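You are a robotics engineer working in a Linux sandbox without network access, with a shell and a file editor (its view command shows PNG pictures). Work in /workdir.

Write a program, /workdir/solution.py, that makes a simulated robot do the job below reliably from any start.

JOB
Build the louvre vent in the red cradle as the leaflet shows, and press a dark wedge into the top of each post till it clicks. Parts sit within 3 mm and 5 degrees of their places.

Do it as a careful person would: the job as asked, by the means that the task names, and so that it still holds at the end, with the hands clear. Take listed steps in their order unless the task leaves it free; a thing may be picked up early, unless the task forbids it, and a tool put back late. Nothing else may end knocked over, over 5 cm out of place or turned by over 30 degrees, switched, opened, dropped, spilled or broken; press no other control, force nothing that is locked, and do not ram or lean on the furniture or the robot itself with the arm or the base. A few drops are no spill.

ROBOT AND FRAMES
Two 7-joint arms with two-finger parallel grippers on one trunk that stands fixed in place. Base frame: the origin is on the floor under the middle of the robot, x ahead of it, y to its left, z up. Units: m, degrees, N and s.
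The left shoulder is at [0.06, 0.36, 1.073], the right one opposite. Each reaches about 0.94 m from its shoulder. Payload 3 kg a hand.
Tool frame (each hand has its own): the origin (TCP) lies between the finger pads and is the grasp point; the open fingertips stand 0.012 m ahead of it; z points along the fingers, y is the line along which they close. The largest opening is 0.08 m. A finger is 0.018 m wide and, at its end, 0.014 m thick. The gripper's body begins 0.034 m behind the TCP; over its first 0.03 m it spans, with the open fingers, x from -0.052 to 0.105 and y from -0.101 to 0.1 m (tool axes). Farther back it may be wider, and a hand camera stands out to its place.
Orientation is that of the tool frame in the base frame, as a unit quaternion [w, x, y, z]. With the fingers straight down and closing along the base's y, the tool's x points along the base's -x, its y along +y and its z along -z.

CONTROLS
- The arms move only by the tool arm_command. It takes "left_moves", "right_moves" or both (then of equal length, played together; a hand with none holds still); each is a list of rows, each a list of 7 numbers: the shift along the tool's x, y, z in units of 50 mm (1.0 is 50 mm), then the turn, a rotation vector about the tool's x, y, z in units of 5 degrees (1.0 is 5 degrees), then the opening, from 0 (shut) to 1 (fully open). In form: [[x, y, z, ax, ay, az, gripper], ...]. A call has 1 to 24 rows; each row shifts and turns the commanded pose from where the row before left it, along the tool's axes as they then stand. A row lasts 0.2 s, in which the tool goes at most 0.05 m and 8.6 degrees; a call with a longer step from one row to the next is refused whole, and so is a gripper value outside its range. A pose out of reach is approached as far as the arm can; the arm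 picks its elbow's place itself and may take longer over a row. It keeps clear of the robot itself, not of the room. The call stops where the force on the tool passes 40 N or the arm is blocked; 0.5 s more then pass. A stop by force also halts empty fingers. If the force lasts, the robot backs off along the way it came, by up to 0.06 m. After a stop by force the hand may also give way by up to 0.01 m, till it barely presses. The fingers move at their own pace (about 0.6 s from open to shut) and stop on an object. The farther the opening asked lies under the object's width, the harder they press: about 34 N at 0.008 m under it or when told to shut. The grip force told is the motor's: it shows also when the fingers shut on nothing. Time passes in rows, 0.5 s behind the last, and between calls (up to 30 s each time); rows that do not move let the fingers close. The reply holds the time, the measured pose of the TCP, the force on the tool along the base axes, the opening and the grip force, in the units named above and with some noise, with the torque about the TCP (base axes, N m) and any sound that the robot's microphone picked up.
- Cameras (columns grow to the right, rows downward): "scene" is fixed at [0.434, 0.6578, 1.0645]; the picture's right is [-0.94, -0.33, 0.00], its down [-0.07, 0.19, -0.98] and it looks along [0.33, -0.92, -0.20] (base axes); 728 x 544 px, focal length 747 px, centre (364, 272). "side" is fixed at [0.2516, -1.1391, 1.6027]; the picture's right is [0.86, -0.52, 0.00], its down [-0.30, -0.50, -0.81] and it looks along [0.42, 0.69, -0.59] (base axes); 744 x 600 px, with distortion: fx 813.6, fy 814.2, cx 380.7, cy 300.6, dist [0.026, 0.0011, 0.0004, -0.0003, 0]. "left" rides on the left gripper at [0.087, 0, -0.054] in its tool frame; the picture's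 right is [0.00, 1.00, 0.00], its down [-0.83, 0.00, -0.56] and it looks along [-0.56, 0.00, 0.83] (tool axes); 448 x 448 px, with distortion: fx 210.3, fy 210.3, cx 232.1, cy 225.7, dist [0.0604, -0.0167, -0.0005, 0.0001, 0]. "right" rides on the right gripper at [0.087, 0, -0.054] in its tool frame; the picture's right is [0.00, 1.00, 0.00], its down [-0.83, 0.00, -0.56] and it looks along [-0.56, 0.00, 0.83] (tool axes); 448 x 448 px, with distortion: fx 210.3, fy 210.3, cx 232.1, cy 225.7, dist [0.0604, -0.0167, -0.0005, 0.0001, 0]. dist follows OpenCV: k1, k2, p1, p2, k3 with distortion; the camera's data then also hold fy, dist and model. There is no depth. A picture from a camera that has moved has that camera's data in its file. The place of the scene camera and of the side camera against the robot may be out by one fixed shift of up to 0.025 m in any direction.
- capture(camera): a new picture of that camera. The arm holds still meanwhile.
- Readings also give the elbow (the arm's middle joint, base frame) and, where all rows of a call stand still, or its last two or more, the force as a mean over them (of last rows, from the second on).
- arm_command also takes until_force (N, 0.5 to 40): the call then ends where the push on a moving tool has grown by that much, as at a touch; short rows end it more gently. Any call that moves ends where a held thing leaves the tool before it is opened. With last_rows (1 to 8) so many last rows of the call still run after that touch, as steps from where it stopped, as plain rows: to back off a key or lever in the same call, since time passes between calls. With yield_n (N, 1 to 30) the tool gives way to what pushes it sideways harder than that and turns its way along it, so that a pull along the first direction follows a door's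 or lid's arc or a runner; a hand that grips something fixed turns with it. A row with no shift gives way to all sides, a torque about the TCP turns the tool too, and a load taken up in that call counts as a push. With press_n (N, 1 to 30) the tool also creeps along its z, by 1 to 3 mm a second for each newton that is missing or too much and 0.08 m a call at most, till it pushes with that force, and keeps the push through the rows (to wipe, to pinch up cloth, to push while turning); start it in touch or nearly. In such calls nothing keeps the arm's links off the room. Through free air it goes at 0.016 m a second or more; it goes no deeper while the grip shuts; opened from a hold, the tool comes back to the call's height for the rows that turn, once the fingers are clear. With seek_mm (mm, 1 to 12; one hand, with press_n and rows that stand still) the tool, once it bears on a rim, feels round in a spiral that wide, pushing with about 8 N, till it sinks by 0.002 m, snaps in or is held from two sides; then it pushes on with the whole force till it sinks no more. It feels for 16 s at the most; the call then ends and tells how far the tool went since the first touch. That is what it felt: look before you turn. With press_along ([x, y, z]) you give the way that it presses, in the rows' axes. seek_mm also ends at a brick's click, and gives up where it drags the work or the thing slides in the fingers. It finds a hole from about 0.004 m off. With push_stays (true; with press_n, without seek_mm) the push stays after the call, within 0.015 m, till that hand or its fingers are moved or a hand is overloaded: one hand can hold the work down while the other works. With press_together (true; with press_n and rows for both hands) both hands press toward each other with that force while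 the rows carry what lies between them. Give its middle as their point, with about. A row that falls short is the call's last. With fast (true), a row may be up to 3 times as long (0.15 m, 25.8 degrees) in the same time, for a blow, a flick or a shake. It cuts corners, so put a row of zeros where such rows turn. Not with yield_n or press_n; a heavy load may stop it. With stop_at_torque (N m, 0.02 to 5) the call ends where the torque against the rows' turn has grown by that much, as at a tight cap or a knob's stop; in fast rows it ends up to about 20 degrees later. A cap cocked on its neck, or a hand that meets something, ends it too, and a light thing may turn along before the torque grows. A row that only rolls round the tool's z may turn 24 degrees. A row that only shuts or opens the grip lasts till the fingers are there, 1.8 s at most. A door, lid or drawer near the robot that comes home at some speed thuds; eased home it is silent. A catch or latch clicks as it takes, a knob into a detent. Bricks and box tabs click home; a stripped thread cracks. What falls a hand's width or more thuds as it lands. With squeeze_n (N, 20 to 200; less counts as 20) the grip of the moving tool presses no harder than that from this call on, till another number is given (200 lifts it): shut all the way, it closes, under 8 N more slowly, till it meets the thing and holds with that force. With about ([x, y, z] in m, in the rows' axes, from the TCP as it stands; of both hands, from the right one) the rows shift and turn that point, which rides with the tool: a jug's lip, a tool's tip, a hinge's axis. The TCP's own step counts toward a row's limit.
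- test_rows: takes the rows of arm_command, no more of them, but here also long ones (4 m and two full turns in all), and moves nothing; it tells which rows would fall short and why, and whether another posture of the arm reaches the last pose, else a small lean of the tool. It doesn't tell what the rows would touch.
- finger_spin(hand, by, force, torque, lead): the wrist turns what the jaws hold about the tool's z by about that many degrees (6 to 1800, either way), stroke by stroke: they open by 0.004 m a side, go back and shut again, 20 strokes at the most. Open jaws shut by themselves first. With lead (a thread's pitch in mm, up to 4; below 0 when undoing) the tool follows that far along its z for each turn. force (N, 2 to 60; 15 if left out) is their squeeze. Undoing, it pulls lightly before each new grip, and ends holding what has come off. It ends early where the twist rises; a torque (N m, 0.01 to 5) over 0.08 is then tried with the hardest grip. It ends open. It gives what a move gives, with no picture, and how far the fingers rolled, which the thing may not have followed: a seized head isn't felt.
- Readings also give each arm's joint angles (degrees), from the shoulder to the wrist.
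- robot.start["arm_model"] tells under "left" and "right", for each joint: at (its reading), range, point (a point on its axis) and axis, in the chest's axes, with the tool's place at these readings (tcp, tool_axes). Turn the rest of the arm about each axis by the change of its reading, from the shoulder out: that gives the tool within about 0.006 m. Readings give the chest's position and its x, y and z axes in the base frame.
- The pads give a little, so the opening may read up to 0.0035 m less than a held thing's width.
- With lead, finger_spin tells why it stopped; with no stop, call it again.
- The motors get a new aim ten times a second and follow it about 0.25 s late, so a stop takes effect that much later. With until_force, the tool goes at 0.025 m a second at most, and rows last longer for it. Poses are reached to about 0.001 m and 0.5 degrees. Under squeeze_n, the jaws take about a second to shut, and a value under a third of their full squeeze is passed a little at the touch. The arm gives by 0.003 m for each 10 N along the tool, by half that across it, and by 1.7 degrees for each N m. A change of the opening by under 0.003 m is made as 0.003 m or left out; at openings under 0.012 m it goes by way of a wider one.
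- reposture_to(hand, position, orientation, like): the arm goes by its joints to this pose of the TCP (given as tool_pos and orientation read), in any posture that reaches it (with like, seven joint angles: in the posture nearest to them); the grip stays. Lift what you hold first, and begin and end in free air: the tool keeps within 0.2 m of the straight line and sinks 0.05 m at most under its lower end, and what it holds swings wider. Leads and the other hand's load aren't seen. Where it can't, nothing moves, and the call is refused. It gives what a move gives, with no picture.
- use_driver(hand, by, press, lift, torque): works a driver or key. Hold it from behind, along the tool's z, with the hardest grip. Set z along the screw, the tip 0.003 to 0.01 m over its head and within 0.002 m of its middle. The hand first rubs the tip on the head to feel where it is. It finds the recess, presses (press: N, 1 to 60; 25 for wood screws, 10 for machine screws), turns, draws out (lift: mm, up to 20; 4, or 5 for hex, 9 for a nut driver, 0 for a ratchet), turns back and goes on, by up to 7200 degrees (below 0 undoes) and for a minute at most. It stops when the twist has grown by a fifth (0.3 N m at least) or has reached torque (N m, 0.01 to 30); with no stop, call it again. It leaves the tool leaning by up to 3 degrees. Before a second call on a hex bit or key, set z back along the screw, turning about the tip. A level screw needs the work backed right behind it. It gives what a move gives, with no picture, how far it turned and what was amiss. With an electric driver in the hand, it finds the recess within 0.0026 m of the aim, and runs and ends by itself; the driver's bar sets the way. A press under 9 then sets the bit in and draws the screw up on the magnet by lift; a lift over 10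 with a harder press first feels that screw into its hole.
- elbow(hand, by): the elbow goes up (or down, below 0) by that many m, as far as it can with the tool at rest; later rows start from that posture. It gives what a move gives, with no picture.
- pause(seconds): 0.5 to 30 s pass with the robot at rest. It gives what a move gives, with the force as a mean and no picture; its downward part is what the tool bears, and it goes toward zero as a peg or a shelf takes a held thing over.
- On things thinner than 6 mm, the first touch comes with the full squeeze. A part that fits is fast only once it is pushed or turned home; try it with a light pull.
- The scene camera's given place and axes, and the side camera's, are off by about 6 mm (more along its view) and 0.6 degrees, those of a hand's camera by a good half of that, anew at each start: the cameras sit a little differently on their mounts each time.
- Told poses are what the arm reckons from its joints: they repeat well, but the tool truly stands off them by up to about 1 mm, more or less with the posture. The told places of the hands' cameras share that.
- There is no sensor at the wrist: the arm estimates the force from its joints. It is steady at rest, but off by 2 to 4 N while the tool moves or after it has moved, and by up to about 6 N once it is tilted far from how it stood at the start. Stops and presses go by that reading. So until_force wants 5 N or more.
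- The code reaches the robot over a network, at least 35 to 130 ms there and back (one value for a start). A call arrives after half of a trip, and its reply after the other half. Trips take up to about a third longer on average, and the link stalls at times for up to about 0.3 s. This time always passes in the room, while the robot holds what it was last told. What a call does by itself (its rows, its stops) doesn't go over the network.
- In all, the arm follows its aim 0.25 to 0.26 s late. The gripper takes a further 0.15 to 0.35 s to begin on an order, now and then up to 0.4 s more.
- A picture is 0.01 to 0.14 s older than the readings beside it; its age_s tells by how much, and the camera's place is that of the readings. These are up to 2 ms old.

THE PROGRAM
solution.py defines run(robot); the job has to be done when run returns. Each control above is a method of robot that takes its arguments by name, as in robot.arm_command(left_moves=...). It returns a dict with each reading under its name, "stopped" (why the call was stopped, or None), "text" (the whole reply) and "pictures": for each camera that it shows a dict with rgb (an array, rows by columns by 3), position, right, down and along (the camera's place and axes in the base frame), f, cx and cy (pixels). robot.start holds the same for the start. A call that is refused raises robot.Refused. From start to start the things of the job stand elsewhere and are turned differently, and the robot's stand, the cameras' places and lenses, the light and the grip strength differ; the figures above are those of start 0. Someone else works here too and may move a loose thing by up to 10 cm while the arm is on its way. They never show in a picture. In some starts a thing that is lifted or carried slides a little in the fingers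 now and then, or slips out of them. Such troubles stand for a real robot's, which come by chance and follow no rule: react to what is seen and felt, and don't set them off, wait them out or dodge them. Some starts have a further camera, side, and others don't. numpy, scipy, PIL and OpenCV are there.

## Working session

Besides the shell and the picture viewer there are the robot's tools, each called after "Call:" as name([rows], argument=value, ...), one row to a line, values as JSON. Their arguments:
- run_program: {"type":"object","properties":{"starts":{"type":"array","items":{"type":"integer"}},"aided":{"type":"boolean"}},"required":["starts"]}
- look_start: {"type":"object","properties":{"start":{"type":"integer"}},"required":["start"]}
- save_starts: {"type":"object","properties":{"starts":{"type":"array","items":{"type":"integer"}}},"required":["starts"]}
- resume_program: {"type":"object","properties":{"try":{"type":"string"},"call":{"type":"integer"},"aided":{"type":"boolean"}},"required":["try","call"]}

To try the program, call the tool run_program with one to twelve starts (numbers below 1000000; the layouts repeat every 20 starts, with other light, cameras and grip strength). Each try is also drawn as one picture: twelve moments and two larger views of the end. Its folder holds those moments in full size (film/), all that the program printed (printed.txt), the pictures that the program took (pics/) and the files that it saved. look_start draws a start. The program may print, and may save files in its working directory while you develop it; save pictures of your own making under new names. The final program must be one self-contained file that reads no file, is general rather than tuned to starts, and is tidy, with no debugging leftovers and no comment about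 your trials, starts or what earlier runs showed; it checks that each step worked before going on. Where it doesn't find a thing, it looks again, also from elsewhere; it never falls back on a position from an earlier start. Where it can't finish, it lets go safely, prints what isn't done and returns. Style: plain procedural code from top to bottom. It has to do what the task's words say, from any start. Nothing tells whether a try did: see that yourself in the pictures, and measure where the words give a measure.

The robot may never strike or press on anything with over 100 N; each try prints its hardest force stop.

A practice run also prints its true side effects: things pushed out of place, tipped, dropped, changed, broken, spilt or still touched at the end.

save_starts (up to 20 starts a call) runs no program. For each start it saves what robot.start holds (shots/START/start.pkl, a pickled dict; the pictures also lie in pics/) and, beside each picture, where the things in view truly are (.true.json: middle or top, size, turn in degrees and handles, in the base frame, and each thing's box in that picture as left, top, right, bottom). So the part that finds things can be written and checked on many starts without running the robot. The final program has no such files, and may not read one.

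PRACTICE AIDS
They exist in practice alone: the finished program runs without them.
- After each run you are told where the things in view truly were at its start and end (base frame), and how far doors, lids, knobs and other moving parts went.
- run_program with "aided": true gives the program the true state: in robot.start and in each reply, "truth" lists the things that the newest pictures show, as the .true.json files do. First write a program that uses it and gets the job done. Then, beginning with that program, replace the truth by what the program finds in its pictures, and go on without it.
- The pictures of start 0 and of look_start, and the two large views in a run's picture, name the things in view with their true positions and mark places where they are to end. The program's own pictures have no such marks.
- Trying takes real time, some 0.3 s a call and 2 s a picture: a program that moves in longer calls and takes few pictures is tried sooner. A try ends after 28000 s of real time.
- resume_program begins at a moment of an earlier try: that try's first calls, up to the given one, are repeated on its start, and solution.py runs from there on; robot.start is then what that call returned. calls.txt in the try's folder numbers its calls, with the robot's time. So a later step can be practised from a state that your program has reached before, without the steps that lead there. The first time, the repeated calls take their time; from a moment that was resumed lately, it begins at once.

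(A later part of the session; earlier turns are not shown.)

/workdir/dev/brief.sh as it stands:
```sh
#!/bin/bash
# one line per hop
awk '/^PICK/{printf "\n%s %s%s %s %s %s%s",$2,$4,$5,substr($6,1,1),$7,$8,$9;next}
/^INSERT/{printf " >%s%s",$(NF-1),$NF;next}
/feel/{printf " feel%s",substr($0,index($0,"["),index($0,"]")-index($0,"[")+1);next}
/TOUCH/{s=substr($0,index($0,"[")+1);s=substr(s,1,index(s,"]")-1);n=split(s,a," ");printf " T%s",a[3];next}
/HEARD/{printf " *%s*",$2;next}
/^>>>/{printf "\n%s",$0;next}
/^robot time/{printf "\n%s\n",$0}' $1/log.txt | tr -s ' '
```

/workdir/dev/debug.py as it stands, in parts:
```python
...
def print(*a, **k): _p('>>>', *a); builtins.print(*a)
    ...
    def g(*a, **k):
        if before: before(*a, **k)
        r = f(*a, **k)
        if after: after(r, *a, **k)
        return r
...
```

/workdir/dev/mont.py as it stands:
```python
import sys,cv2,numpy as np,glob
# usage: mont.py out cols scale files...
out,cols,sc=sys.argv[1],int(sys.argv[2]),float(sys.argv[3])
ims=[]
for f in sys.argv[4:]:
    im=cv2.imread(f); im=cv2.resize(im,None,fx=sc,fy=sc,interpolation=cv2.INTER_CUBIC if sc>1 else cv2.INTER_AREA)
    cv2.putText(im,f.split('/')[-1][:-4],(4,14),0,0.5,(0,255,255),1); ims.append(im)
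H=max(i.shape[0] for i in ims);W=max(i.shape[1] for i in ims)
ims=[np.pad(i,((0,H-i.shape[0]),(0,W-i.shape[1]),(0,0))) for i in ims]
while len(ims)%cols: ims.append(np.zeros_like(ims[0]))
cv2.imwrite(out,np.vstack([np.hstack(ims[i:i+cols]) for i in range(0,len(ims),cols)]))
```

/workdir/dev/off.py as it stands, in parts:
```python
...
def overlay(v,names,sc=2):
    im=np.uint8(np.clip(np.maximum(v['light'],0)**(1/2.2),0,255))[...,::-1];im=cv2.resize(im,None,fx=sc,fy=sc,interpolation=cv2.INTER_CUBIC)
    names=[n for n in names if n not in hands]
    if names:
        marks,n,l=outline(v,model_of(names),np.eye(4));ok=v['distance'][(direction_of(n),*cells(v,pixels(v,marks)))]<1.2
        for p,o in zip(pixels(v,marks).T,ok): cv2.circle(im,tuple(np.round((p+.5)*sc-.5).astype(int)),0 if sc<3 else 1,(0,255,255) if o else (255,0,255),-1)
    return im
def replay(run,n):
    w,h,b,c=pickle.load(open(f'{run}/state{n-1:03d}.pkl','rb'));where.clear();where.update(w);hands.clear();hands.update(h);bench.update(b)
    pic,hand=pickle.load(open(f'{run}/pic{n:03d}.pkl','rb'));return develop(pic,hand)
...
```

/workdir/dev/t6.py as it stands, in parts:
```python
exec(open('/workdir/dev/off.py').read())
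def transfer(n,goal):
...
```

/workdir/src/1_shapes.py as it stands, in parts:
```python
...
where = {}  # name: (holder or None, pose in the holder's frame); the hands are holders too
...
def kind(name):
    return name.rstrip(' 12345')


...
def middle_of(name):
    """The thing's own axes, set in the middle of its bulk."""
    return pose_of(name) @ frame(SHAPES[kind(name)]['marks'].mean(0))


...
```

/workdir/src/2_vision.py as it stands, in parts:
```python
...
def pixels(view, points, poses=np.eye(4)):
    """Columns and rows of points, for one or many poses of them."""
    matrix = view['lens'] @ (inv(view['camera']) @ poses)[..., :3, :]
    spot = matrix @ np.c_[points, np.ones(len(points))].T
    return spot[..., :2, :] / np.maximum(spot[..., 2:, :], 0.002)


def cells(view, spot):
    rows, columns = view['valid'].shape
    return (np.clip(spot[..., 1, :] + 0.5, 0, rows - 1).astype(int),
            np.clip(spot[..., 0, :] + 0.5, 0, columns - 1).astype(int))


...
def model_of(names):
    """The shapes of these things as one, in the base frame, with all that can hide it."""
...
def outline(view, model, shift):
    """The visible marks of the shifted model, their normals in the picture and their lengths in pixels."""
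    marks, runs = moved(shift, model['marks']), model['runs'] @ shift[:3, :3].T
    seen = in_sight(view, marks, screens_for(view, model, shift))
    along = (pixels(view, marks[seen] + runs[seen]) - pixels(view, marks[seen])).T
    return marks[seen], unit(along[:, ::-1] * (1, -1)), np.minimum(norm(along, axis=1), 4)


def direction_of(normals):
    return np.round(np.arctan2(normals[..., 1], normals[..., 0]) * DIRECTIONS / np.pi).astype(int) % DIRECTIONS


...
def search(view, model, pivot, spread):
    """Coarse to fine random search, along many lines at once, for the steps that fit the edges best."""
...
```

View /tmp/m.png

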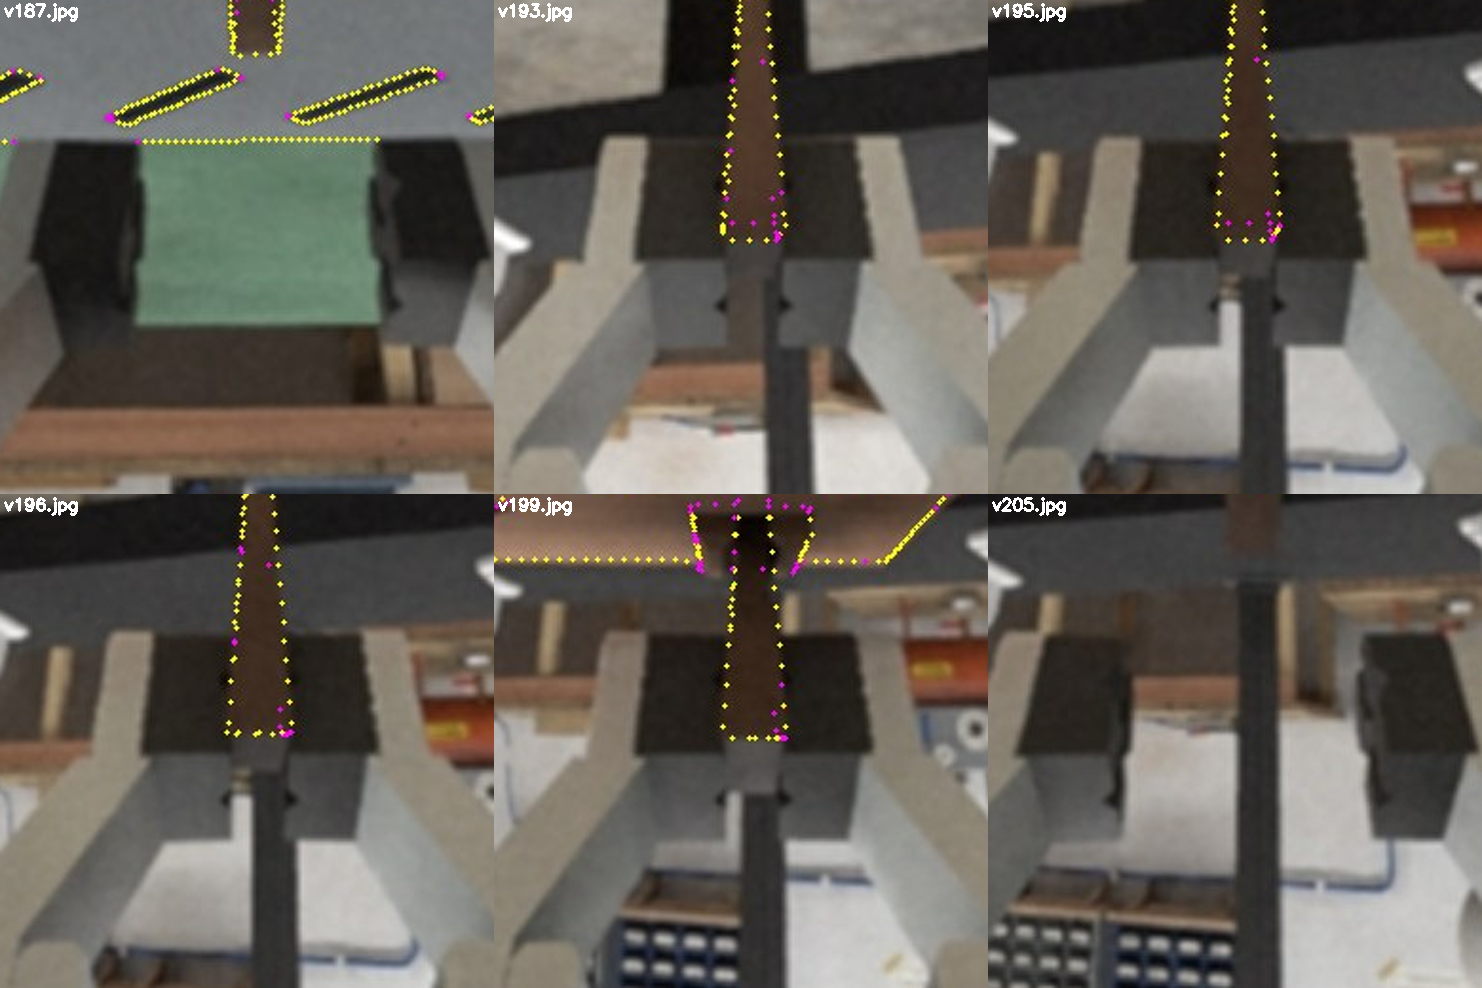

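```bash
cd /workdir && for r in runs/009_start2[235] runs/009_start32 runs/010_start36 runs/011_start2[679] runs/011_start3[34]; do echo "$r: $(dev/brief.sh $r | grep wedge | cut -c1-130 | tr '\n' '|')"; done; for s in 30 31; do echo == $s; awk '/^PICK.*wedge/{n++} n>=('$s'==30?2:1)' runs/011_start$s/log.txt | grep -v "discover\|travel" | head -42 | cut -c1-130; done
```

```text
runs/009_start22: 205 wedge2 r w20 lean-12 >rail',0) T4.1 *snap* T23.1|221 wedge1 l w20 lean0 >rail',1) T3.8 *snap* T22.8|
runs/009_start23: 234 wedge2 r w20 lean-20 >rail',0) T4.7 *snap* T22.9|250 wedge1 l w20 lean-12 >rail',1) T17. feel[ 2.7 3.3 -3.5] T5.7 *snap* T21.9|
runs/009_start25: 248 wedge2 l w20 lean0 >('bench',0) T3.1|264 wedge2 r w20 lean0 >rail',1) T6. T23.7 *snap* T18.|282 wedge1 l w20 lean0 >('bench',2) T4.8|298 wedge1 r w20 lean-28 >rail',0) *snap* T22.4|
runs/009_start32: 191 wedge1 r w20 lean0 >rail',0) T4.7 *snap* T22.6|207 wedge2 r w20 lean0 >rail',1) *snap* T20.4|
runs/010_start36: 190 wedge2 r w20 lean-20 >rail',1) T5.2 *snap* T22.7|207 wedge1 r w20 lean0 >rail',0) T16.1 *snap* feel[ 0.1 -0.6 -12.3]|
runs/011_start26: 171 wedge2 r w20 lean-28 >rail',0) *snap* T21.6|189 wedge1 l w20 lean0 >rail',1) T4.9 T5.6 >rail',1) >rail',1) T17.1 feel[-0.6 0.2 -9.6] T20.4 feel[ -3.8 0. -10.4] >rail',1) T5.4|
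runs/011_start27: 161 wedge2 r w20 lean-12 >rail',0) *snap* T22.7|178 wedge1 l w20 lean-12 >rail',1) T4.5 *snap* T22.8|
runs/011_start29: 165 wedge2 r w7 lean-28 >rail',0) T4.1 *snap* T20.8|183 wedge1 l w20 lean0 >rail',1) T3.9 *snap* T23.1|
runs/011_start33: 165 wedge2 r w20 lean-12 >rail',1) *snap* T19.|182 wedge1 l w20 lean-12 >rail',0) T4.9 *snap* T22.6|
runs/011_start34: 160 wedge2 r w20 lean-20 >rail',0) T5.9 *snap* feel[ 1.1 2.7 -30.4]|182 wedge1 l w20 lean0 >rail',1) T17.1 feel[ -0.2 -0.4 -12.1] *snap* T20.8|
== 30
PICK 251 t=520 wedge 1 right w7 lean -20 x0 open 0.029 [0.6757 0.1998 0.7567|-0.0 0.1 -89.0]
   look 253 right t=524 faint 15
     fit rack        0.91 (e0.92 c0.99 L1743) d [1.4 1.1 0.2] mm [ 0.  -0.1 -0. ] deg
     fit wedge 1     0.56 (e0.62 c0.83 L102) d [0.1 0.  0.1] mm [-0.1  0.4  0.1] deg
   look 255 right t=528 faint 12
     fit rack        0.87 (e0.87 c0.96 L2100) d [-0.2 -0.7  0.4] mm [ 0.1 -0.   0. ] deg
     fit wedge 1     0.71 (e0.77 c0.57 L170) d [ 0.2 -0.2  0.3] mm [ 1.5 -0.2  0.3] deg
    follow 257 right err [-0.4  0.2 -0.7] [ 0.1 -0.2 -0.5] F [-0.1  1.  -0.4] o 0.028 
    fingers right 0 -> 0.006 44.4 [-0.2  1.1 -0.3]
INSERT 259 t=534 wedge 1 ('top rail', 1)
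    follow 260 right err [ 1.4  1.7 -0.5] [0.1 0.  0.4] F [ 0.5  1.4 -0.6] o 0.006 
   look 261 right t=537 faint 19
     fit wedge 1     0.60 (e0.73 c0.45 L248) d [-0.   0.1 -0.4] mm [-0.1 -0.  -0.1] deg
     fit cradle      0.78 (e0.89 c0.48 L3888) d [ 2.6  0.5 -0. ] mm [ 0.1 -0.2 -0.2] deg
   look 262 right t=537 faint 19
     fit wedge 1     0.55 (e0.74 c0.36 L244) d [ 0.2  0.  -0.2] mm [-0.1 -0.1 -0.1] deg
     fit cradle      0.68 (e0.89 c0.37 L3908) d [ 0.2 -0.1 -0.1] mm [ 0.1 -0.2 -0. ] deg
    follow 263 right err [ 0.5  0.1 14. ] [ 0.   0.1 -0.2] F [ 1.9  0.6 -0.4] o 0.006 TOUCH
    feel [ 0.  -1.1 -2.3] F [2.6 3.2 5.1] 
   look 265 right t=564 faint 19
     fit wedge 1     0.52 (e0.64 c0.45 L204) d [-0.1 -0.1 -0.2] mm [-0.   0.  -0.2] deg
    follow 266 right err [ 0.8 -2.7 -5.2] [-0.1  0.6 -0.6] F [0.7 2.1 0.3] o 0.0057 
   look 268 right t=568 faint 19
     fit wedge 1     0.64 (e0.70 c0.55 L244) d [-0.4  0.2 -0.9] mm [-0.1  0.1 -0.1] deg
     fit cradle      0.84 (e0.90 c0.53 L4223) d [-0.3 -0.5  0.1] mm [ 0.1 -0.1 -0.1] deg
    follow 269 right err [ 0.2  0.3 12.7] [ 0.  -0.4  0.1] F [ 0.6  1.2 -0.4] o 0.0057 TOUCH
    feel [-0.6 -1.5 -1.2] F [1.6 4.  6.8] 
   look 271 right t=588 faint 19
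     fit wedge 1     0.60 (e0.74 c0.45 L196) d [-0.  -0.1 -0.1] mm [-0.  -0.  -0.2] deg
    follow 272 right err [-1.5 -2.6 -5.9] [-0.2  0.7 -0.8] F [-0.3  0.8 -1.3] o 0.0055 
   look 274 right t=590 faint 19
     fit wedge 1     0.65 (e0.68 c0.60 L254) d [ 1.4 -0.2 -2.3] mm [-0.2 -3.3 -0.2] deg
     fit cradle      0.80 (e0.89 c0.51 L4287) d [0.1 0.2 0.2] mm [ 0.1 -0.1  0.1] deg
    follow 275 right err [ 0.2 -0.4 13.7] [-0.   0.2  0.1] F [-0.2  0.7 -0.5] o 0.0055 TOUCH
    feel [-1.3  0.2 -0.2] F [ 4.7 -1.1  7.1] 
   look 277 right t=611 faint 19
     fit wedge 1     0.47 (e0.70 c0.30 L211) d [0.4 0.3 0.8] mm [-0.  -0.1  0. ] deg
    follow 278 right err [-0.8 -0.4 -6.5] [-0.1  0.6  1. ] F [ 0.4  0.5 -1.7] o 0.0055 
>>> the wedge does not go into its seat
INSERT 282 t=616 wedge 1 ('rack', 1)
   look 284 right t=619 faint 14
     fit wedge 1     0.41 (e0.65 c0.25 L214) d [-0.   0.7  0.3] mm [-0.1 -0.   0.2] deg
== 31
PICK 156 t=310 wedge 1 left w20 lean 36 x0 open 0.042 [0.6802 0.3012 0.7566|0.1 -0.0 -90.0]
   look 159 left t=319 faint 19
     fit rack        0.93 (e0.94 c0.95 L1130) d [-0.2 -0.1 -0. ] mm [-0.  0. -0.] deg
     fit wedge 1     0.55 (e0.65 c0.67 L54) d [-0.1  0.   0.2] mm [-0.  -0.3 -0. ] deg
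   look 161 left t=322 faint 14
     fit rack        0.95 (e0.96 c0.97 L1718) d [0.4 0.2 0.3] mm [-0. -0.  0.] deg
     fit wedge 1     0.67 (e0.73 c0.80 L107) d [-0.1 -0.   0.3] mm [ 0.  -0.2  0. ] deg
    follow 163 left err [ 0.5  0.  -0.3] [-0.3  0.2  0.3] F [-0.7  0.9  1.9] o 0.0425 
    fingers left 0 -> 0.0191 36.0 [-0.8  1.   1.7]
INSERT 165 t=328 wedge 1 ('top rail', 0)
   look 168 left t=338 faint 14
     fit wedge 1     0.57 (e0.62 c0.88 L131) d [-0.  -0.1  0. ] mm [ 0.  -0.1  0. ] deg
     fit cradle      0.91 (e0.92 c0.61 L1149) d [ 2.4 -1.7 -0.2] mm [0.1 0.  0.2] deg
     fit top rail    0.82 (e0.84 c0.87 L444) d [ 0.2 -0.1 -0.1] mm [ 0. -0.  0.] deg
   look 169 left t=338 faint 14
     fit wedge 1     0.57 (e0.62 c0.88 L131) d [-0.1 -0.1  0.1] mm [ 0.  -0.   0.1] deg
     fit cradle      0.90 (e0.91 c0.66 L1145) d [-0.1 -0.3 -0.1] mm [0. 0. 0.] deg
     fit top rail    0.80 (e0.82 c0.82 L443) d [ 0.2 -0.  -0. ] mm [0. 0. 0.] deg
    follow 170 left err [-0.1 -0.3  4.1] [-0.4 -0.1 -0.2] F [-0.3  0.4  4.8] o 0.0191 
   look 171 left t=346 faint 13
     fit wedge 1     0.60 (e0.65 c0.80 L110) d [ 7.1 -0.2  9. ] mm [ 0.  -0.2 -0. ] deg
    follow 172 left err [ 0.4  0.1 -3.8] [0.2 0.2 0. ] F [-0.9 -1.4 -0.2] o 0.0191 
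   look 173 left t=347 faint 14
     fit wedge 1     0.55 (e0.59 c0.60 L141) d [ 1.7 -0.2  1.8] mm [ 0.1 -5.7 -0.2] deg
     fit cradle      0.83 (e0.84 c0.65 L1060) d [ 0.1  0.5 -0.1] mm [ 0.1 -0.  -0. ] deg
     fit top rail    0.72 (e0.74 c0.94 L419) d [ 0.1 -0.  -0. ] mm [-0. -0.  0.] deg
INSERT 173 t=347 wedge 1 ('top rail', 0)
   look 175 left t=350 faint 14
     fit wedge 1     0.59 (e0.63 c0.80 L137) d [-1.1 -0.  -1.3] mm [ 0.  -0.4  0. ] deg
     fit cradle      0.89 (e0.90 c0.83 L885) d [-0.2 -0.1 -0. ] mm [-0.  0.  0.] deg
     fit top rail    0.85 (e0.87 c0.89 L431) d [0.2 0.1 0. ] mm [0. 0. 0.] deg
   look 176 left t=350 faint 15
     fit wedge 1     0.59 (e0.63 c0.80 L137) d [ 0.  -0.  -0.1] mm [-0.  -0.2  0. ] deg
     fit cradle      0.93 (e0.94 c0.83 L888) d [ 0.1  0.  -0.1] mm [-0. -0. -0.] deg
     fit top rail    0.90 (e0.92 c0.89 L431) d [0.2 0.1 0. ] mm [0. 0. 0.] deg
    follow 177 left err [-0.4  0.3  9.8] [-0.2 -0.  -0.4] F [-2.7 -1.1  1.2] o 0.0191 TOUCH
    feel [ 0.3 -0.5 -0.1] F [0.5 2.3 8.4] 
   look 179 left t=375 faint 13
     fit wedge 1     0.55 (e0.60 c0.86 L104) d [-5.7 -0.1 -2.2] mm [ 0.   3.5 -0.1] deg
    follow 180 left err [-0.7 -0.9 -5.4] [ 0.1  0.7 -0.4] F [ 0.6 -0.3 -0.8] o 0.0191 
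   look 182 left t=378 faint 14
     fit wedge 1     0.48 (e0.54 c0.57 L130) d [ 0.6 -0.2  0.8] mm [ 0.   0.1 -0. ] deg
```

```bash
cd /workdir && cat > dev/zoom.py <<'E'
# zoom.py out name half scale cols run:n ...  raw crop beside overlay, centred on the thing as known after the look
exec(open('/workdir/dev/off.py').read())
import os
out,name,h,sc,cols=sys.argv[1],sys.argv[2],int(sys.argv[3]),int(sys.argv[4]),int(sys.argv[5]);ims=[]
for a in sys.argv[6:]:
    r,n=a.split(':');n=int(n);r=glob.glob('/workdir/runs/*'+r)[-1];v=replay(r,n)
    nm=name if name in where else [k for k in where if kind(k)==name and where[k][0] in hands][0]
    c=np.clip(pixels(v,middle_of(nm)[None,:3,3])[:,0].round().astype(int),h,447-h)
    raw=np.uint8(np.clip(np.maximum(v['light'],0)**(1/2.2)/255,0,1)**.7*255)[...,::-1][c[1]-h:c[1]+h,c[0]-h:c[0]+h]
    raw=cv2.resize(raw,None,fx=sc,fy=sc,interpolation=cv2.INTER_CUBIC);o=raw.copy()
    marks,nn,l=outline(v,model_of([nm]),np.eye(4));ok=v['distance'][(direction_of(nn),*cells(v,pixels(v,marks)))]<1.2
    for p,k in zip(pixels(v,marks).T,ok): cv2.circle(o,tuple(np.round((p-c+h+.5)*sc-.5).astype(int)),1,(0,255,255) if k else (255,0,255),-1)
    cv2.putText(raw,a,(4,14),0,.5,(255,255,255),1);ims.append(np.hstack([raw,o]))
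while len(ims)%cols: ims.append(np.zeros_like(ims[0]))
cv2.imwrite(out,np.vstack([np.hstack(ims[i:i+cols]) for i in range(0,len(ims),cols)]))
E
python3 dev/zoom.py /tmp/m.png wedge 42 4 2 start31:168 start31:171 start30:261 start30:265 start68:193 010_start36:200 010_start36:203 010_start36:217; grep -A14 -m1 "INSERT.*wedge" runs/011_start34/log.txt | cut -c1-140
```

```text
INSERT 168 t=362 wedge 2 ('top rail', 0)
    travel 169 right [ 0.886 -0.151  0.939] q [11.6, 61.1, 9.0, 48.0, -21.5, 54.6, 38.0] est [ 0.707 53.597 34.89 ]
   look 170 right t=366 faint 14
     fit wedge 2     0.46 (e0.79 c0.20 L247) d [ 1.8 -0.4 -0.5] mm [ 0.1 -5.  -0.1] deg
     fit cradle      0.89 (e0.89 c0.85 L1063) d [-0.1 -0.5  0.2] mm [ 0.2 -0.2  0.1] deg
     discover cradle right 0.00 [0.7770 -0.1248 0.7393|0.2 -0.2 -13.3]
     fit top rail    0.93 (e0.94 c0.91 L804) d [0. 0. 0.] mm [ 0.   0.1 -0. ] deg
   look 171 right t=366 faint 14
     fit wedge 2     0.46 (e0.80 c0.20 L251) d [-0.1  0.1 -0.4] mm [-0.  -0.1  0. ] deg
     fit cradle      0.89 (e0.89 c0.77 L1063) d [-0.2  0.2  0.1] mm [ 0.3 -0.1 -0. ] deg
     fit top rail    0.91 (e0.92 c0.91 L804) d [0.1 0.  0.1] mm [ 0.   0.1 -0. ] deg
    follow 172 right err [-0.2  0.2  5.9] [-0.1 -0.3  0.1] F [-1.3 -2.1 -2. ] o 0.0194 TOUCH
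   look 173 right t=375 faint 13
     fit wedge 2     0.31 (e0.47 c0.30 L159) d [-0.8 -0.1 -1.6] mm [ 0.   0.1 -0. ] deg
   look 175 right t=376 faint 14
```

View /tmp/m.png

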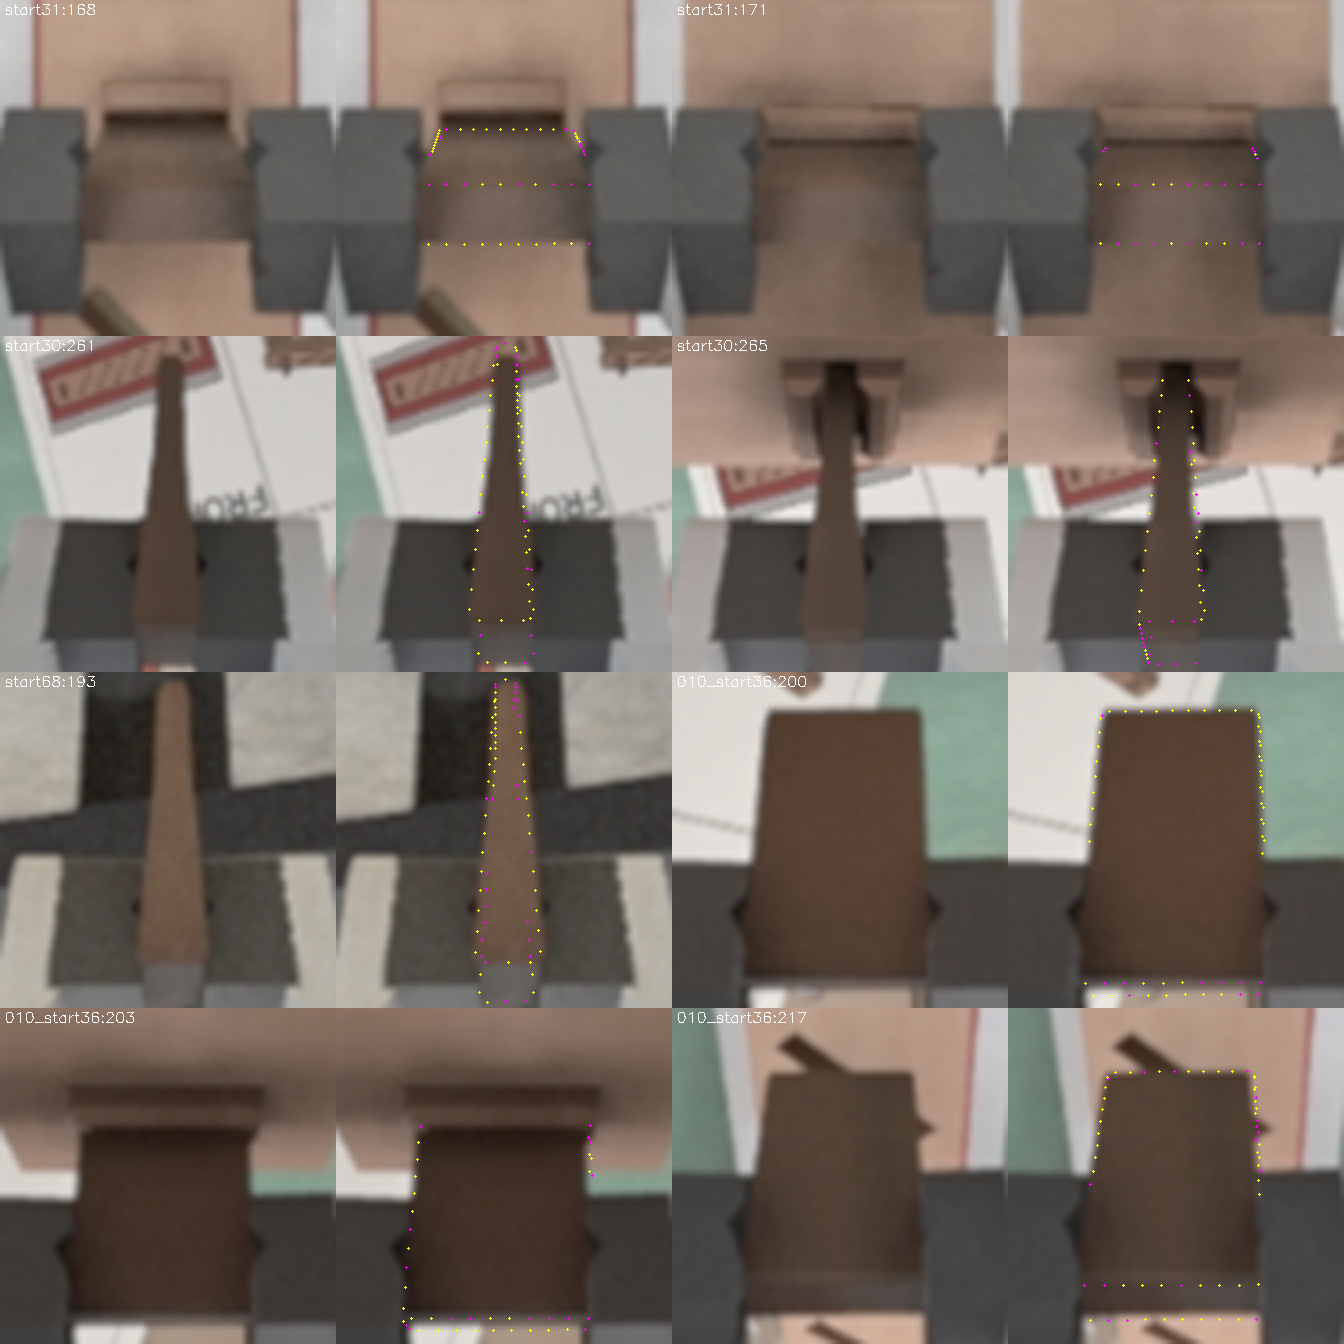

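```bash
cd /workdir && cat > dev/slides.py <<'E'
import sys,re,glob,numpy as np
for r in sys.argv[1:]:
    L=open(r+'/log.txt').read().split('\n');out=[];name=None;touched=False
    for i,l in enumerate(L):
        if l.startswith('PICK'): g=re.search(r'(left|right) (w\d+) lean (-?\d+)',l).groups();name=None
        if l.startswith('INSERT') and name is None: name=' '.join(l.split()[3:5]);touched=False
        if 'TOUCH' in l or 'feel' in l or (l.startswith('    follow') and name): touched=touched or 'TOUCH' in l or 'feel' in l
        if l.startswith('    fingers') : name=None
        if name and l.startswith('     fit '+name) and not touched:
            m=re.search(r'd \[(.*?)\] mm \[(.*?)\]',l);d=np.array(m[1].split(),float);a=np.array(m[2].split(),float)
            if np.linalg.norm(d)>1.8 or np.linalg.norm(a)>1.8: out.append('%s %s/%s %s %s'%(name.replace(' ',''),g[1],g[2],d,a))
    print(r[5:],' | '.join(out))
E
python3 dev/slides.py runs/009_start2[2358] runs/009_start32 runs/010* runs/011* | tr -s ' ' | cut -c1-420; grep -A32 -m1 "INSERT.*wedge" runs/011_start34/log.txt | tail -18| cut -c1-140
```

```text
009_start22 slat2 w40/-12 [-0.8 0.6 -2.5] [-0.1 0.4 0. ]
009_start23 slat5 w40/-20 [-1.1 0.5 -2.1] [ 0. 0. -0.1] | slat2 w40/-20 [-1.1 -0. -2.4] [-0.2 -0.1 0.2] | slat2 w40/0 [-0.6 0.2 -3. ] [-0.2 0.2 -0.1] | slat2 w40/0 [ 0.6 -0.5 2. ] [-0. -0.6 0. ] | slat4 w40/-20 [-1.5 -0.3 -1.9] [ 0.1 -0. -0.1]
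009_start25 slat5 w40/-28 [-0.6 -0.1 -1.7] [-0. 0. 0.] | slat3 w40/-28 [-1.6 0.4 -1.1] [-0.1 -0.6 0.1] | slat1 w40/-28 [-1. -0.6 -2.3] [-0. -1.2 0.1] | post1 w44/0 [-6.2 0.2 1.4] [ 0.1 2.6 -0.3] | post1 w44/0 [ 4.6 1. -3.2] [ 0.5 -2.1 0.4] | wedge2 w20/0 [ 1.5 -0.6 -1.5] [ 0.1 -1.7 -0. ]
009_start28 slat2 w6/-36 [-1.6 -0. -1.6] [-0. -0.9 0.4]
009_start32 bottomrail w44/0 [-0.1 0.1 7.7] [-0.1 0.1 -0.1] | slat4 w40/-12 [-1.2 -0.3 -2.1] [ 0.3 0.3 -0.2] | slat3 w40/-12 [-1.6 0. -2. ] [ 0.2 1.4 -0.1] | slat2 w40/-20 [-1.3 -0.4 -2.1] [-0. 0.2 0. ] | toprail w44/0 [0.7 0.1 5. ] [ 0. -0.2 0. ]
010_start36 slat1 w40/0 [ 0.9 -0.5 -1.6] [ 0.3 -0.9 -0.1] | post1 w22/-20 [-0. 0.1 -2.6] [ 0.1 0.6 -0. ]
010_start48 bottomrail w44/0 [ 0.4 -0.1 3.2] [ 0. 0.2 -0.1] | slat3 w6/-36 [-1.3 -0.1 -1.5] [ 0.1 -0.5 -0.3] | slat3 w6/-36 [2.4 0.4 3.7] [0.1 0.5 0.3]
011_start20 bottomrail w44/0 [-0.9 -0.4 1.9] [ 0. -0.1 -0. ] | slat1 w6/-12 [0.8 0. 4.9] [-0.2 -0.7 0.3] | slat1 w40/-12 [-0.5 0.2 -2.2] [-0.1 0.1 0. ] | slat2 w6/-12 [ 1.4 -0.1 3.9] [ 0.2 -1.1 0.7] | slat2 w40/-12 [-0. -0.3 -0.3] [ 1.9 -0.2 -0.4]
011_start24 bottomrail w44/0 [0.8 0.9 2. ] [-0.1 0.2 0.1] | slat2 w40/-20 [ 1.2 1. -1.1] [-0.1 -0.6 0.1] | wedge2 w20/-12 [ 0.4 0.2 -4.3] [-0.6 2.5 -0.1] | wedge2 w20/-12 [ 0.9 -0.3 -3.5] [ 1.1 3.8 -0.1] | wedge2 w20/-12 [ 0.8 -0.3 -3.4] [ 0.8 3.6 -0.3] | wedge2 w20/-12 [ 0.9 -0.5 -4.5] [ 1.8 4.2 -0. ] | wedge2 w20/-12 [ 0.8 -0.3 -3.5] [ 1.1 3.6 -0.2]
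011_start26 bottomrail w44/0 [1.1 0.6 3.2] [-0.1 0.1 0.5] | slat3 w40/0 [ 2. -0.1 -0.4] [-0.2 -0.9 0.1] | post1 w44/0 [-0.2 -0. 3. ] [-0.2 0.6 -0. ] | wedge2 w20/-28 [-2.5 0.7 1.7] [-0.1 2.5 0.2]
011_start27 slat5 w40/-12 [-1.6 0.4 -1.3] [ 0.6 0.6 -0.5] | slat3 w40/-12 [-0.9 0.5 -2.1] [ 0.3 1.2 -0.4] | post2 w44/12 [ 0.7 1.4 -1.3] [0.7 0.1 0.5] | post1 w44/-12 [-0.4 1.1 -1.6] [0.1 0. 0.1] | wedge1 w20/-12 [-1.6 1.1 0.3] [-0.2 0.1 0.1]
011_start29 slat5 w40/-28 [ 0.6 -0.1 1.7] [-0.1 -0.3 0.2] | slat4 w40/-12 [-1.2 0.5 -1.8] [-0.2 0.2 0.1] | post1 w44/0 [-0.1 -0.1 -2.1] [ 0.9 -0.2 0. ] | wedge1 w20/0 [ 0.5 -0.9 -0.1] [ 0.2 -2.1 0. ]
011_start30 slat5 w40/-20 [-0.4 -0.3 -1.9] [ 0. 0.1 -0. ] | slat1 w40/0 [-1. -0.1 2.3] [-0. 2.3 -0. ] | slat1 w40/0 [-0.1 0. -2. ] [-0.1 0.2 0. ] | slat2 w40/-12 [-0.5 0.9 -1.8] [-0.2 0.7 0.1] | slat3 w40/0 [-2.9 -0.1 1.9] [ 0.1 6.5 -0. ] | slat3 w40/0 [ 1.3 0.2 -0.6] [-0.1 -3.8 -0.1]
011_start31 slat1 w6/-28 [0.5 0.1 2. ] [-0.2 -0.5 0.5] | slat4 w40/0 [-0.2 -0.3 -3.3] [ 0.2 1.3 -0. ] | slat4 w40/0 [ 0.8 -0.1 2.9] [ 0.1 -1.3 -0.1] | slat3 w40/0 [ 0.3 -0.1 -2.2] [ 0.6 0.4 -0.3] | wedge1 w20/36 [ 7.1 -0.2 9. ] [ 0. -0.2 -0. ] | wedge1 w20/36 [ 1.7 -0.2 1.8] [ 0.1 -5.7 -0.2] | wedge1 w20/36 [-0.5 0.2 0.4] [-0.1 3.3 -0.2] | wedge1 w20/36 [ 4.5 -0. 7.5] [-0. 0.9 0.1] | wedge1 w20/36 [ 2.5 -0.2 3.4] [ 0
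011_start33 slat3 w40/-12 [-1.2 -0.2 -2.2] [0. 1.4 0. ] | slat4 w40/-12 [-0.2 -0.4 -1.8] [-0.2 -0.8 0.4]
011_start34 wedge2 w20/-20 [ 1.8 -0.4 -0.5] [ 0.1 -5. -0.1] | wedge1 w20/0 [ 2. 0.2 -0.7] [ 0. -2.7 -0.1]
011_start35 bottomrail w44/0 [1. 0.7 3.6] [-0.1 -0.3 -0.2]
011_start38 slat5 w40/-20 [-1.3 0.2 -1.3] [ 0. 0.1 -0. ]
011_start68 slat2 w6/-36 [-2.6 0.6 -2.8] [0.1 1.5 0.3] | slat2 w6/-36 [ 2.3 -0.1 2.4] [-0. -1.7 -0. ] | wedge2 w7/-20 [1.2 0. 2.4] [0.1 7.5 0.7] | wedge2 w7/-20 [ 0.1 0.2 -0.6] [-0. 3.9 0.4]
     fit wedge 2     0.29 (e0.60 c0.10 L245) d [1.1 0.  0.7] mm [-0.   0.2  0. ] deg
     fit cradle      0.91 (e0.92 c0.81 L1103) d [-0.1  0.2 -0.1] mm [ 0.3 -0.   0.1] deg
     fit top rail    0.92 (e0.93 c0.91 L831) d [0.  0.  0.1] mm [ 0.   0.1 -0. ] deg
    follow 177 right err [-1.9 -0.8 35.2] [ 0.1 -0.1  0.1] F [-2.1 -1.3 -1.4] o 0.0194 
      HEARD snap
    feel [  1.1   2.7 -30.4] F [-2.6 -2.6 -0.2] it sank and bears again, or is held from two sides; the comm
   look 179 right t=387 faint 13
     fit wedge 2     0.50 (e0.74 c0.33 L147) d [-0.8 -0.1  0.7] mm [ 0.1  1.7 -0.1] deg
    fingers right 0.041999999999999996 -> 0.0424 0.0 [-1.8 -1.7 -1.5]
   look 182 right t=390 faint 14
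     fit cradle      0.89 (e0.89 c0.85 L1341) d [-0.1 -0.   0.1] mm [0.1 0.  0.1] deg
     fit wedge 2     0.77 (e0.84 c0.57 L150) d [-0.  -0.   0.5] mm [-0.1  1.7 -0.1] deg
PICK 182 t=390 wedge 1 left w20 lean 0 x0 open 0.042 [0.6854 0.2380 0.7569|0.1 0.1 -92.8]
    follow 183 right err [3.3 1.  0.9] [0.1 0.2 0.1] F [-1.6 -1.3 -0.6] o 0.0424 
    travel 183 right [ 0.47 -0.45  1.08] q [2.1, -22.6, -13.3, 140.1, -5.6, 62.3, -7.6] est [  0.399  62.11  -12.327]
    travel 184 left [0.685 0.238 0.938] q [11.5, 23.6, -0.5, 106.5, -0.2, 50.2, -81.4] est [  0.554  50.217 -81.252]
   look 185 left t=398 faint 16
     fit rack        0.95 (e0.96 c0.94 L1454) d [1.3 0.6 0.2] mm [-0.  -0.1 -0.3] deg
```

```bash
cd /workdir && for s in 20 24 26 35; do echo "== $s"; grep -v "fit \|discover\|locate" runs/011_start$s/log.txt | grep -B4 -A3 "slipped\|left the tool" | cut -c1-150; done; for s in 20 35 38; do dev/brief.sh runs/011_start$s | cut -c1-200; done
```

```text
== 20
   look 65 right t=154 faint 21
    follow 66 right err [-1.1  1.5 -0.9] [ 0.1 -0.1 -0. ] F [-0.9 -0.2 -0.7] o 0.0621 
    follow 67 right err [ 0.7  0.1 -0.8] [ 0.1 -0.1 -0. ] F [-1.3 -1.1  0.6] o 0.0621 
    fingers right 0 -> 0.04 43.6 [-1.2 -1.2  0.5]
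>>> the slat has slipped out of the fingers
FIND 72 slat 4
    travel 73 right [ 0.47 -0.45  1.08] q [-19.2, -22.9, 6.4, 141.1, 2.9, 61.5, -14.8] est [  0.394  61.503 -12.426]
    travel 74 left [0.74  0.023 0.977] q [13.1, 46.6, 21.1, 64.9, -16.1, 71.2, 33.3] est [ 0.68  70.19  26.399]
--
   look 142 right t=298 faint 22
    follow 144 right err [-0.6  0.2 -0.4] [-0.1 -0.1  0. ] F [-1.  -0.7  0.7] o 0.0621 
    fingers right 0 -> 0.04 43.3 [-1.1 -0.6  0.6]
INSERT 146 t=307 slat 2 ('bottom rail', 0)
>>> the slat has slipped out of the fingers
FIND 149 slat 2
    travel 150 right [ 0.74  -0.02   0.978] q [31.0, 45.8, -7.1, 63.8, 5.2, 70.9, 24.4] est [ 0.683 70.84  26.778]
   look 151 right t=312 faint 23
== 24
    follow 164 right err [-0.1 -0.2  0.2] [ 0.1  0.3 -0. ] F [-1.2 -0.6  1.1] o 0.0415 
    fingers right 0 -> 0.019 44.3 [-1.2 -1.3  1. ]
INSERT 166 t=349 wedge 2 ('top rail', 1)
      HEARD thud
>>> the wedge has slipped out of the fingers
FIND 169 wedge 2
    follow 170 right err [-0.5  1.7 -1.3] [ 0.  -0.1 -0.1] F [-0.4 -0.7  0.4] o 0.0 
    travel 170 right [ 0.47 -0.45  1.08] q [-10.3, -22.8, -1.7, 141.3, -0.7, 61.4, -11.5] est [  0.393  61.384 -12.064]
== 26
    travel 105 right [0.698 0.129 0.912] q [30.7, 49.4, 4.9, 72.5, 27.7, 45.1, 106.4] est [  0.664  46.242 105.034]
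   look 106 right t=212 faint 22
    follow 108 right err [-0.3 -0.1 -0.4] [-0.2  0.2  0. ] F [-0.3  0.7  2.1] o 0.0437 
    fingers right 0 -> 0.0218 37.5 [-0.2  0.9  2.1]
>>> the post has slipped out of the fingers
FIND 113 post 2
    travel 114 right [ 0.47 -0.45  1.08] q [1.8, -23.1, -13.3, 140.9, -5.7, 61.8, -7.7] est [  0.395  61.624 -12.46 ]
    follow 115 left err [-0.8  1.9  0. ] [-0.1  0.1 -0.2] F [ 1.2 -2.8  3.6] o 0.08 
== 35
    travel 46 right [ 0.722 -0.047  0.91 ] q [25.9, 42.9, -0.5, 78.5, -0.6, 59.6, -44.2] est [  0.648  59.57  -44.056]
   look 47 right t=111 faint 28
    follow 49 right err [-0.3 -0.6 -0.7] [ 0.2 -0.1 -0.1] F [-0.6 -0.7  0.9] o 0.0615 
    fingers right 0 -> 0.0399 42.0 [-1.6 -1.6  0.5]
>>> the slat has slipped out of the fingers
FIND 53 slat 1
    travel 54 right [ 0.683 -0.047  0.969] q [35.7, 32.1, -11.1, 88.6, 7.0, 59.9, 23.2] est [ 0.618 59.753 27.023]
   look 55 right t=125 faint 27
--
    travel 120 left [0.814 0.136 0.91 ] q [20.7, 52.2, -3.2, 63.9, -9.4, 59.2, 71.3] est [ 0.683 59.557 72.275]
   look 121 left t=250 faint 16
    follow 123 left err [-0.3  0.  -0. ] [-0.1  0.1 -0.1] F [-1.8  0.9  0.9] o 0.0618 
    fingers left 0 -> 0.0399 42.1 [-1.6  0.7  0.8]
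    follow 125 left err [-0.2  0.   0.1] [-0.1  0.1  0.4] F [-1.  -0.2 -0.3] o 0.03 stopped in row 3 (left hand): the held thing left the tool; the co
>>> the left hand was stopped: stopped in row 3 (left hand): the held thing left the tool; the commanded pose is now the measured one
>>> the slat has slipped out of the fingers
FIND 128 rack
    travel 129 left [0.73  0.223 0.977] q [5.6, 29.0, 7.2, 92.0, -4.0, 59.3, 14.1] est [ 0.607 59.155 11.747]
   look 130 left t=264 faint 18

9 bottomrail r w44 lean0 >('cradle',0) T8. feel[ 0. 0.3 -4.2]
28 slat5 r w40 lean-12 >rail',4) T16. feel[ 0.5 2.1 -12.7]
44 slat3 l w40 lean28 >rail',3) T16.3 feel[ 0.8 -0.2 -13.6]
61 slat4 r w40 lean-12
>>> the slat has slipped out of the fingers
75 slat4 r w40 lean-12 >rail',2)
91 slat1 l w6 lean-12 >('rack',4)
107 slat1 r w40 lean-12 >rail',1)
123 slat2 l w6 lean-12 >('rack',4) T3.4
139 slat2 r w40 lean-12 >rail',0)
>>> the slat has slipped out of the fingers
>>> no arm can bring the slat to its seat
>>> no arm can bring the slat to its seat
>>> no arm can bring the slat to its seat
250 slat2 r w40 lean28
253 slat2 l w40 lean-90
>>> no arm can bring the slat to its seat
>>> no arm can bring the slat to its seat
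>>> the slat is not to be found
>>> Not done, because the slat does not come to sit: slat on bottom rail, post on bottom rail, top rail on bottom rail, wedge on top rail
robot time 746 real 1153 cpu 261 calls 329

9 bottomrail r w44 lean0 >('cradle',0) T9.8 feel[ 1.6 -2.5 -5.5]
28 slat1 l w40 lean0 >rail',0)
44 slat1 r w40 lean0
>>> the slat has slipped out of the fingers
55 slat1 r w40 lean0 >rail',4) T3.5
70 slat2 l w40 lean0 >rail',0)
86 slat2 r w40 lean0 >rail',3) T3.7
102 slat3 l w6 lean-20 >rail',2) T17.8 feel[ -0.6 -0.4 -13.4]
119 slat5 l w40 lean-12
>>> the left hand was stopped: stopped in row 3 (left hand): the held thing left the tool; the commanded pose is now the measured one
>>> the slat has slipped out of the fingers
>>> the rack is not to be found
>>> the rack is not to be found
>>> the rack is not to be found
>>> the rack is not to be found
>>> the rack is not to be found
>>> Not done, because the slat does not come to sit: slat on bottom rail, post on bottom rail, top rail on bottom rail, wedge on top rail
robot time 672 real 1010 cpu 197 calls 307

9 bottomrail r w44 lean-8 >('cradle',0) T9.2 feel[-0.5 -0.7 -5.3]
28 slat5 r w40 lean-20 >rail',1) T4.1
43 slat5 r w6 lean-20 >rail',4)
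58 slat4 l w6 lean-12 >('rack',4)
74 slat4 r w40 lean-20 >rail',2)
90 slat1 l w6 lean-12 >('rack',4)
106 slat1 r w40 lean-20 >rail',1) T16.5 feel[ -0.1 -0.3 -13.7]
123 slat2 l w6 lean-36 >rail',0) T16.3 feel[ 1.2 -1.5 -13.7]
141 slat3 l w40 lean12 >('bench',2) T2.2
>>> the slat is not where it was
>>> no arm can bring the slat to its seat
>>> no arm can bring the slat to its seat
>>> no arm can bring the slat to its seat
>>> no arm can bring the slat to its seat
>>> no arm can bring the slat to its seat
>>> no arm can bring the slat to its seat
>>> Not done, because the slat does not come to sit: slat on bottom rail, post on bottom rail, top rail on bottom rail, wedge on top rail
robot time 392 real 726 cpu 104 calls 187
```

```bash
cd /workdir && ls runs/011_start24/v17*; ls runs/011_start38/v15* runs/011_start38/v16*; python3 dev/mont.py /tmp/m.png 2 0.8 runs/011_start20/v151.jpg runs/011_start24/v172.jpg runs/011_start35/v130.jpg $(ls runs/011_start38/v16* | head -1); grep -A12 "FIND 128" runs/011_start35/log.txt | cut -c1-150;  grep -A12 "FIND 149" runs/011_start20/log.txt | cut -c1-150; grep -B12 -A14 -m1 "not where" runs/011_start38/log.txt | cut -c1-150
```

```text
runs/011_start24/v172.jpg
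runs/011_start24/v174.jpg
runs/011_start24/v177.jpg
runs/011_start38/v151.jpg
runs/011_start38/v153.jpg
runs/011_start38/v156.jpg
runs/011_start38/v162.jpg
runs/011_start38/v167.jpg
FIND 128 rack
    travel 129 left [0.73  0.223 0.977] q [5.6, 29.0, 7.2, 92.0, -4.0, 59.3, 14.1] est [ 0.607 59.155 11.747]
   look 130 left t=264 faint 18
     discover rack left 0.00 [0.7704 0.2230 0.7392|0.1 0.2 -87.3]
     locate rack 0.00 None
    travel 131 left [0.73  0.353 0.977] q [-6.6, 26.5, 8.3, 96.1, -4.2, 57.7, -22.3] est [  0.592  57.48  -24.812]
   look 132 left t=268 faint 22
     discover rack left 0.00 [0.7704 0.2230 0.7392|0.1 0.2 -87.3]
     locate rack 0.00 None
    travel 133 left [0.73  0.093 0.977] q [18.3, 36.5, 4.6, 79.8, -3.0, 63.8, 48.7] est [ 0.644 63.733 47.148]
   look 134 left t=272 faint 20
     discover rack left 0.00 [0.7704 0.2230 0.7392|0.1 0.2 -87.3]
     locate rack 0.00 None
FIND 149 slat 2
    travel 150 right [ 0.74  -0.02   0.978] q [31.0, 45.8, -7.1, 63.8, 5.2, 70.9, 24.4] est [ 0.683 70.84  26.778]
   look 151 right t=312 faint 23
     fit cradle      0.83 (e0.84 c0.68 L2646) d [-0.1 -0.2 -0.5] mm [ 0.1 -0.   0.2] deg
     fit rack        0.87 (e0.87 c0.75 L1980) d [ 0.2 -0.2  0.1] mm [0.  0.1 0.1] deg
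     discover slat 2 right 0.00 [0.7772 -0.1717 0.7421|88.2 21.1 21.1]
     locate slat 2 0.00 None
    follow 152 right err [ 2.2 -0.1 -1.9] [ 0.  -0.2 -0. ] F [-1.  -0.2 -1.5] o 0.0798 
    travel 152 right [ 0.47 -0.45  1.08] q [13.8, -24.4, -24.2, 140.6, -11.1, 62.1, -3.3] est [  0.395  61.114 -12.359]
    travel 153 left [0.74  0.11  0.978] q [10.9, 37.4, 12.5, 78.8, -8.4, 64.6, -0.3] est [ 0.646 64.18  -4.617]
   look 154 left t=321 faint 19
     fit cradle      0.80 (e0.81 c0.59 L1395) d [-0.2 -0.2 -0. ] mm [ 0.1 -0.1 -0.3] deg
     fit rack        0.78 (e0.79 c0.85 L1947) d [0.1 0.6 0. ] mm [-0.  -0.  -0.1] deg
    travel 148 left [ 0.64  -0.05   1.001] q [42.7, 38.4, -7.3, 71.9, -5.1, 77.3, -51.7] est [  0.665  77.81  -49.538]
   look 149 left t=315 faint 26
     fit slat 3      0.81 (e0.83 c0.97 L392) d [-0.5  0.6 -0.6] mm [-0.2 -0.2 -0.1] deg
   look 151 left t=317 faint 25
     fit slat 3      0.89 (e0.91 c0.97 L388) d [ 0.7 -0.   0.7] mm [ 0.1 -0.   0. ] deg
    follow 152 left err [-0.3  0.5  2.2] [-0.1  0.1  0. ] F [ 1.4 -1.5  0.5] o 0.0399 TOUCH
   look 153 left t=320 faint 24
     fit slat 3      0.89 (e0.92 c0.97 L392) d [-0.1  0.1 -0.7] mm [ 0.1 -0.   0. ] deg
    fingers left 0.062 -> 0.0621 0.1 [ 1.4 -1.5  0.7]
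   look 156 left t=322 faint 25
     fit slat 3      0.18 (e0.18 c0.68 L273) d [-3.4 28.8 -0. ] mm [-9.  -3.8  1. ] deg
     discover slat 3 left 0.30 [0.6370 0.0295 0.7705|-3.5 -5.3 -0.6]
>>> the slat is not where it was
FIND 159 slat 3
    follow 160 left err [ 3.  -0.4  0.6] [ 0.1 -0.2 -0.5] F [1.2 0.4 0.2] o 0.0621 
    travel 160 left [0.47 0.45 1.08] q [20.2, -25.8, -29.8, 140.2, -14.1, 63.1, -1.1] est [  0.397  61.475 -12.65 ]
    travel 161 right [ 0.6   -0.05   0.977] q [2.6, 21.0, 29.9, 107.9, -13.0, 54.5, 38.5] est [ 0.547 53.392 30.246]
   look 162 right t=333 faint 22
     fit cradle      0.72 (e0.72 c0.71 L1813) d [-0.4 -0.6 -0.1] mm [ 0.  -0.  -0.2] deg
     fit rack        0.83 (e0.84 c0.90 L1316) d [-2.3  1.7  0.6] mm [ 0.1  0.1 -0.3] deg
     discover slat 3 right 0.90 [0.6408 0.0679 0.7406|89.8 -0.2 -0.0]
     locate slat 3 0.90 None
>>> no arm can bring the slat to its seat
FIND 164 slat 3
    travel 165 right [ 0.47 -0.45  1.08] q [-21.2, -22.8, 8.1, 140.8, 3.7, 61.9, -15.5] est [  0.395  61.829 -12.742]
    travel 166 left [0.601 0.068 0.977] q [25.9, 17.2, 2.6, 110.0, -1.0, 53.0, 29.2] est [ 0.54  52.993 28.567]
   look 167 left t=343 faint 26
```

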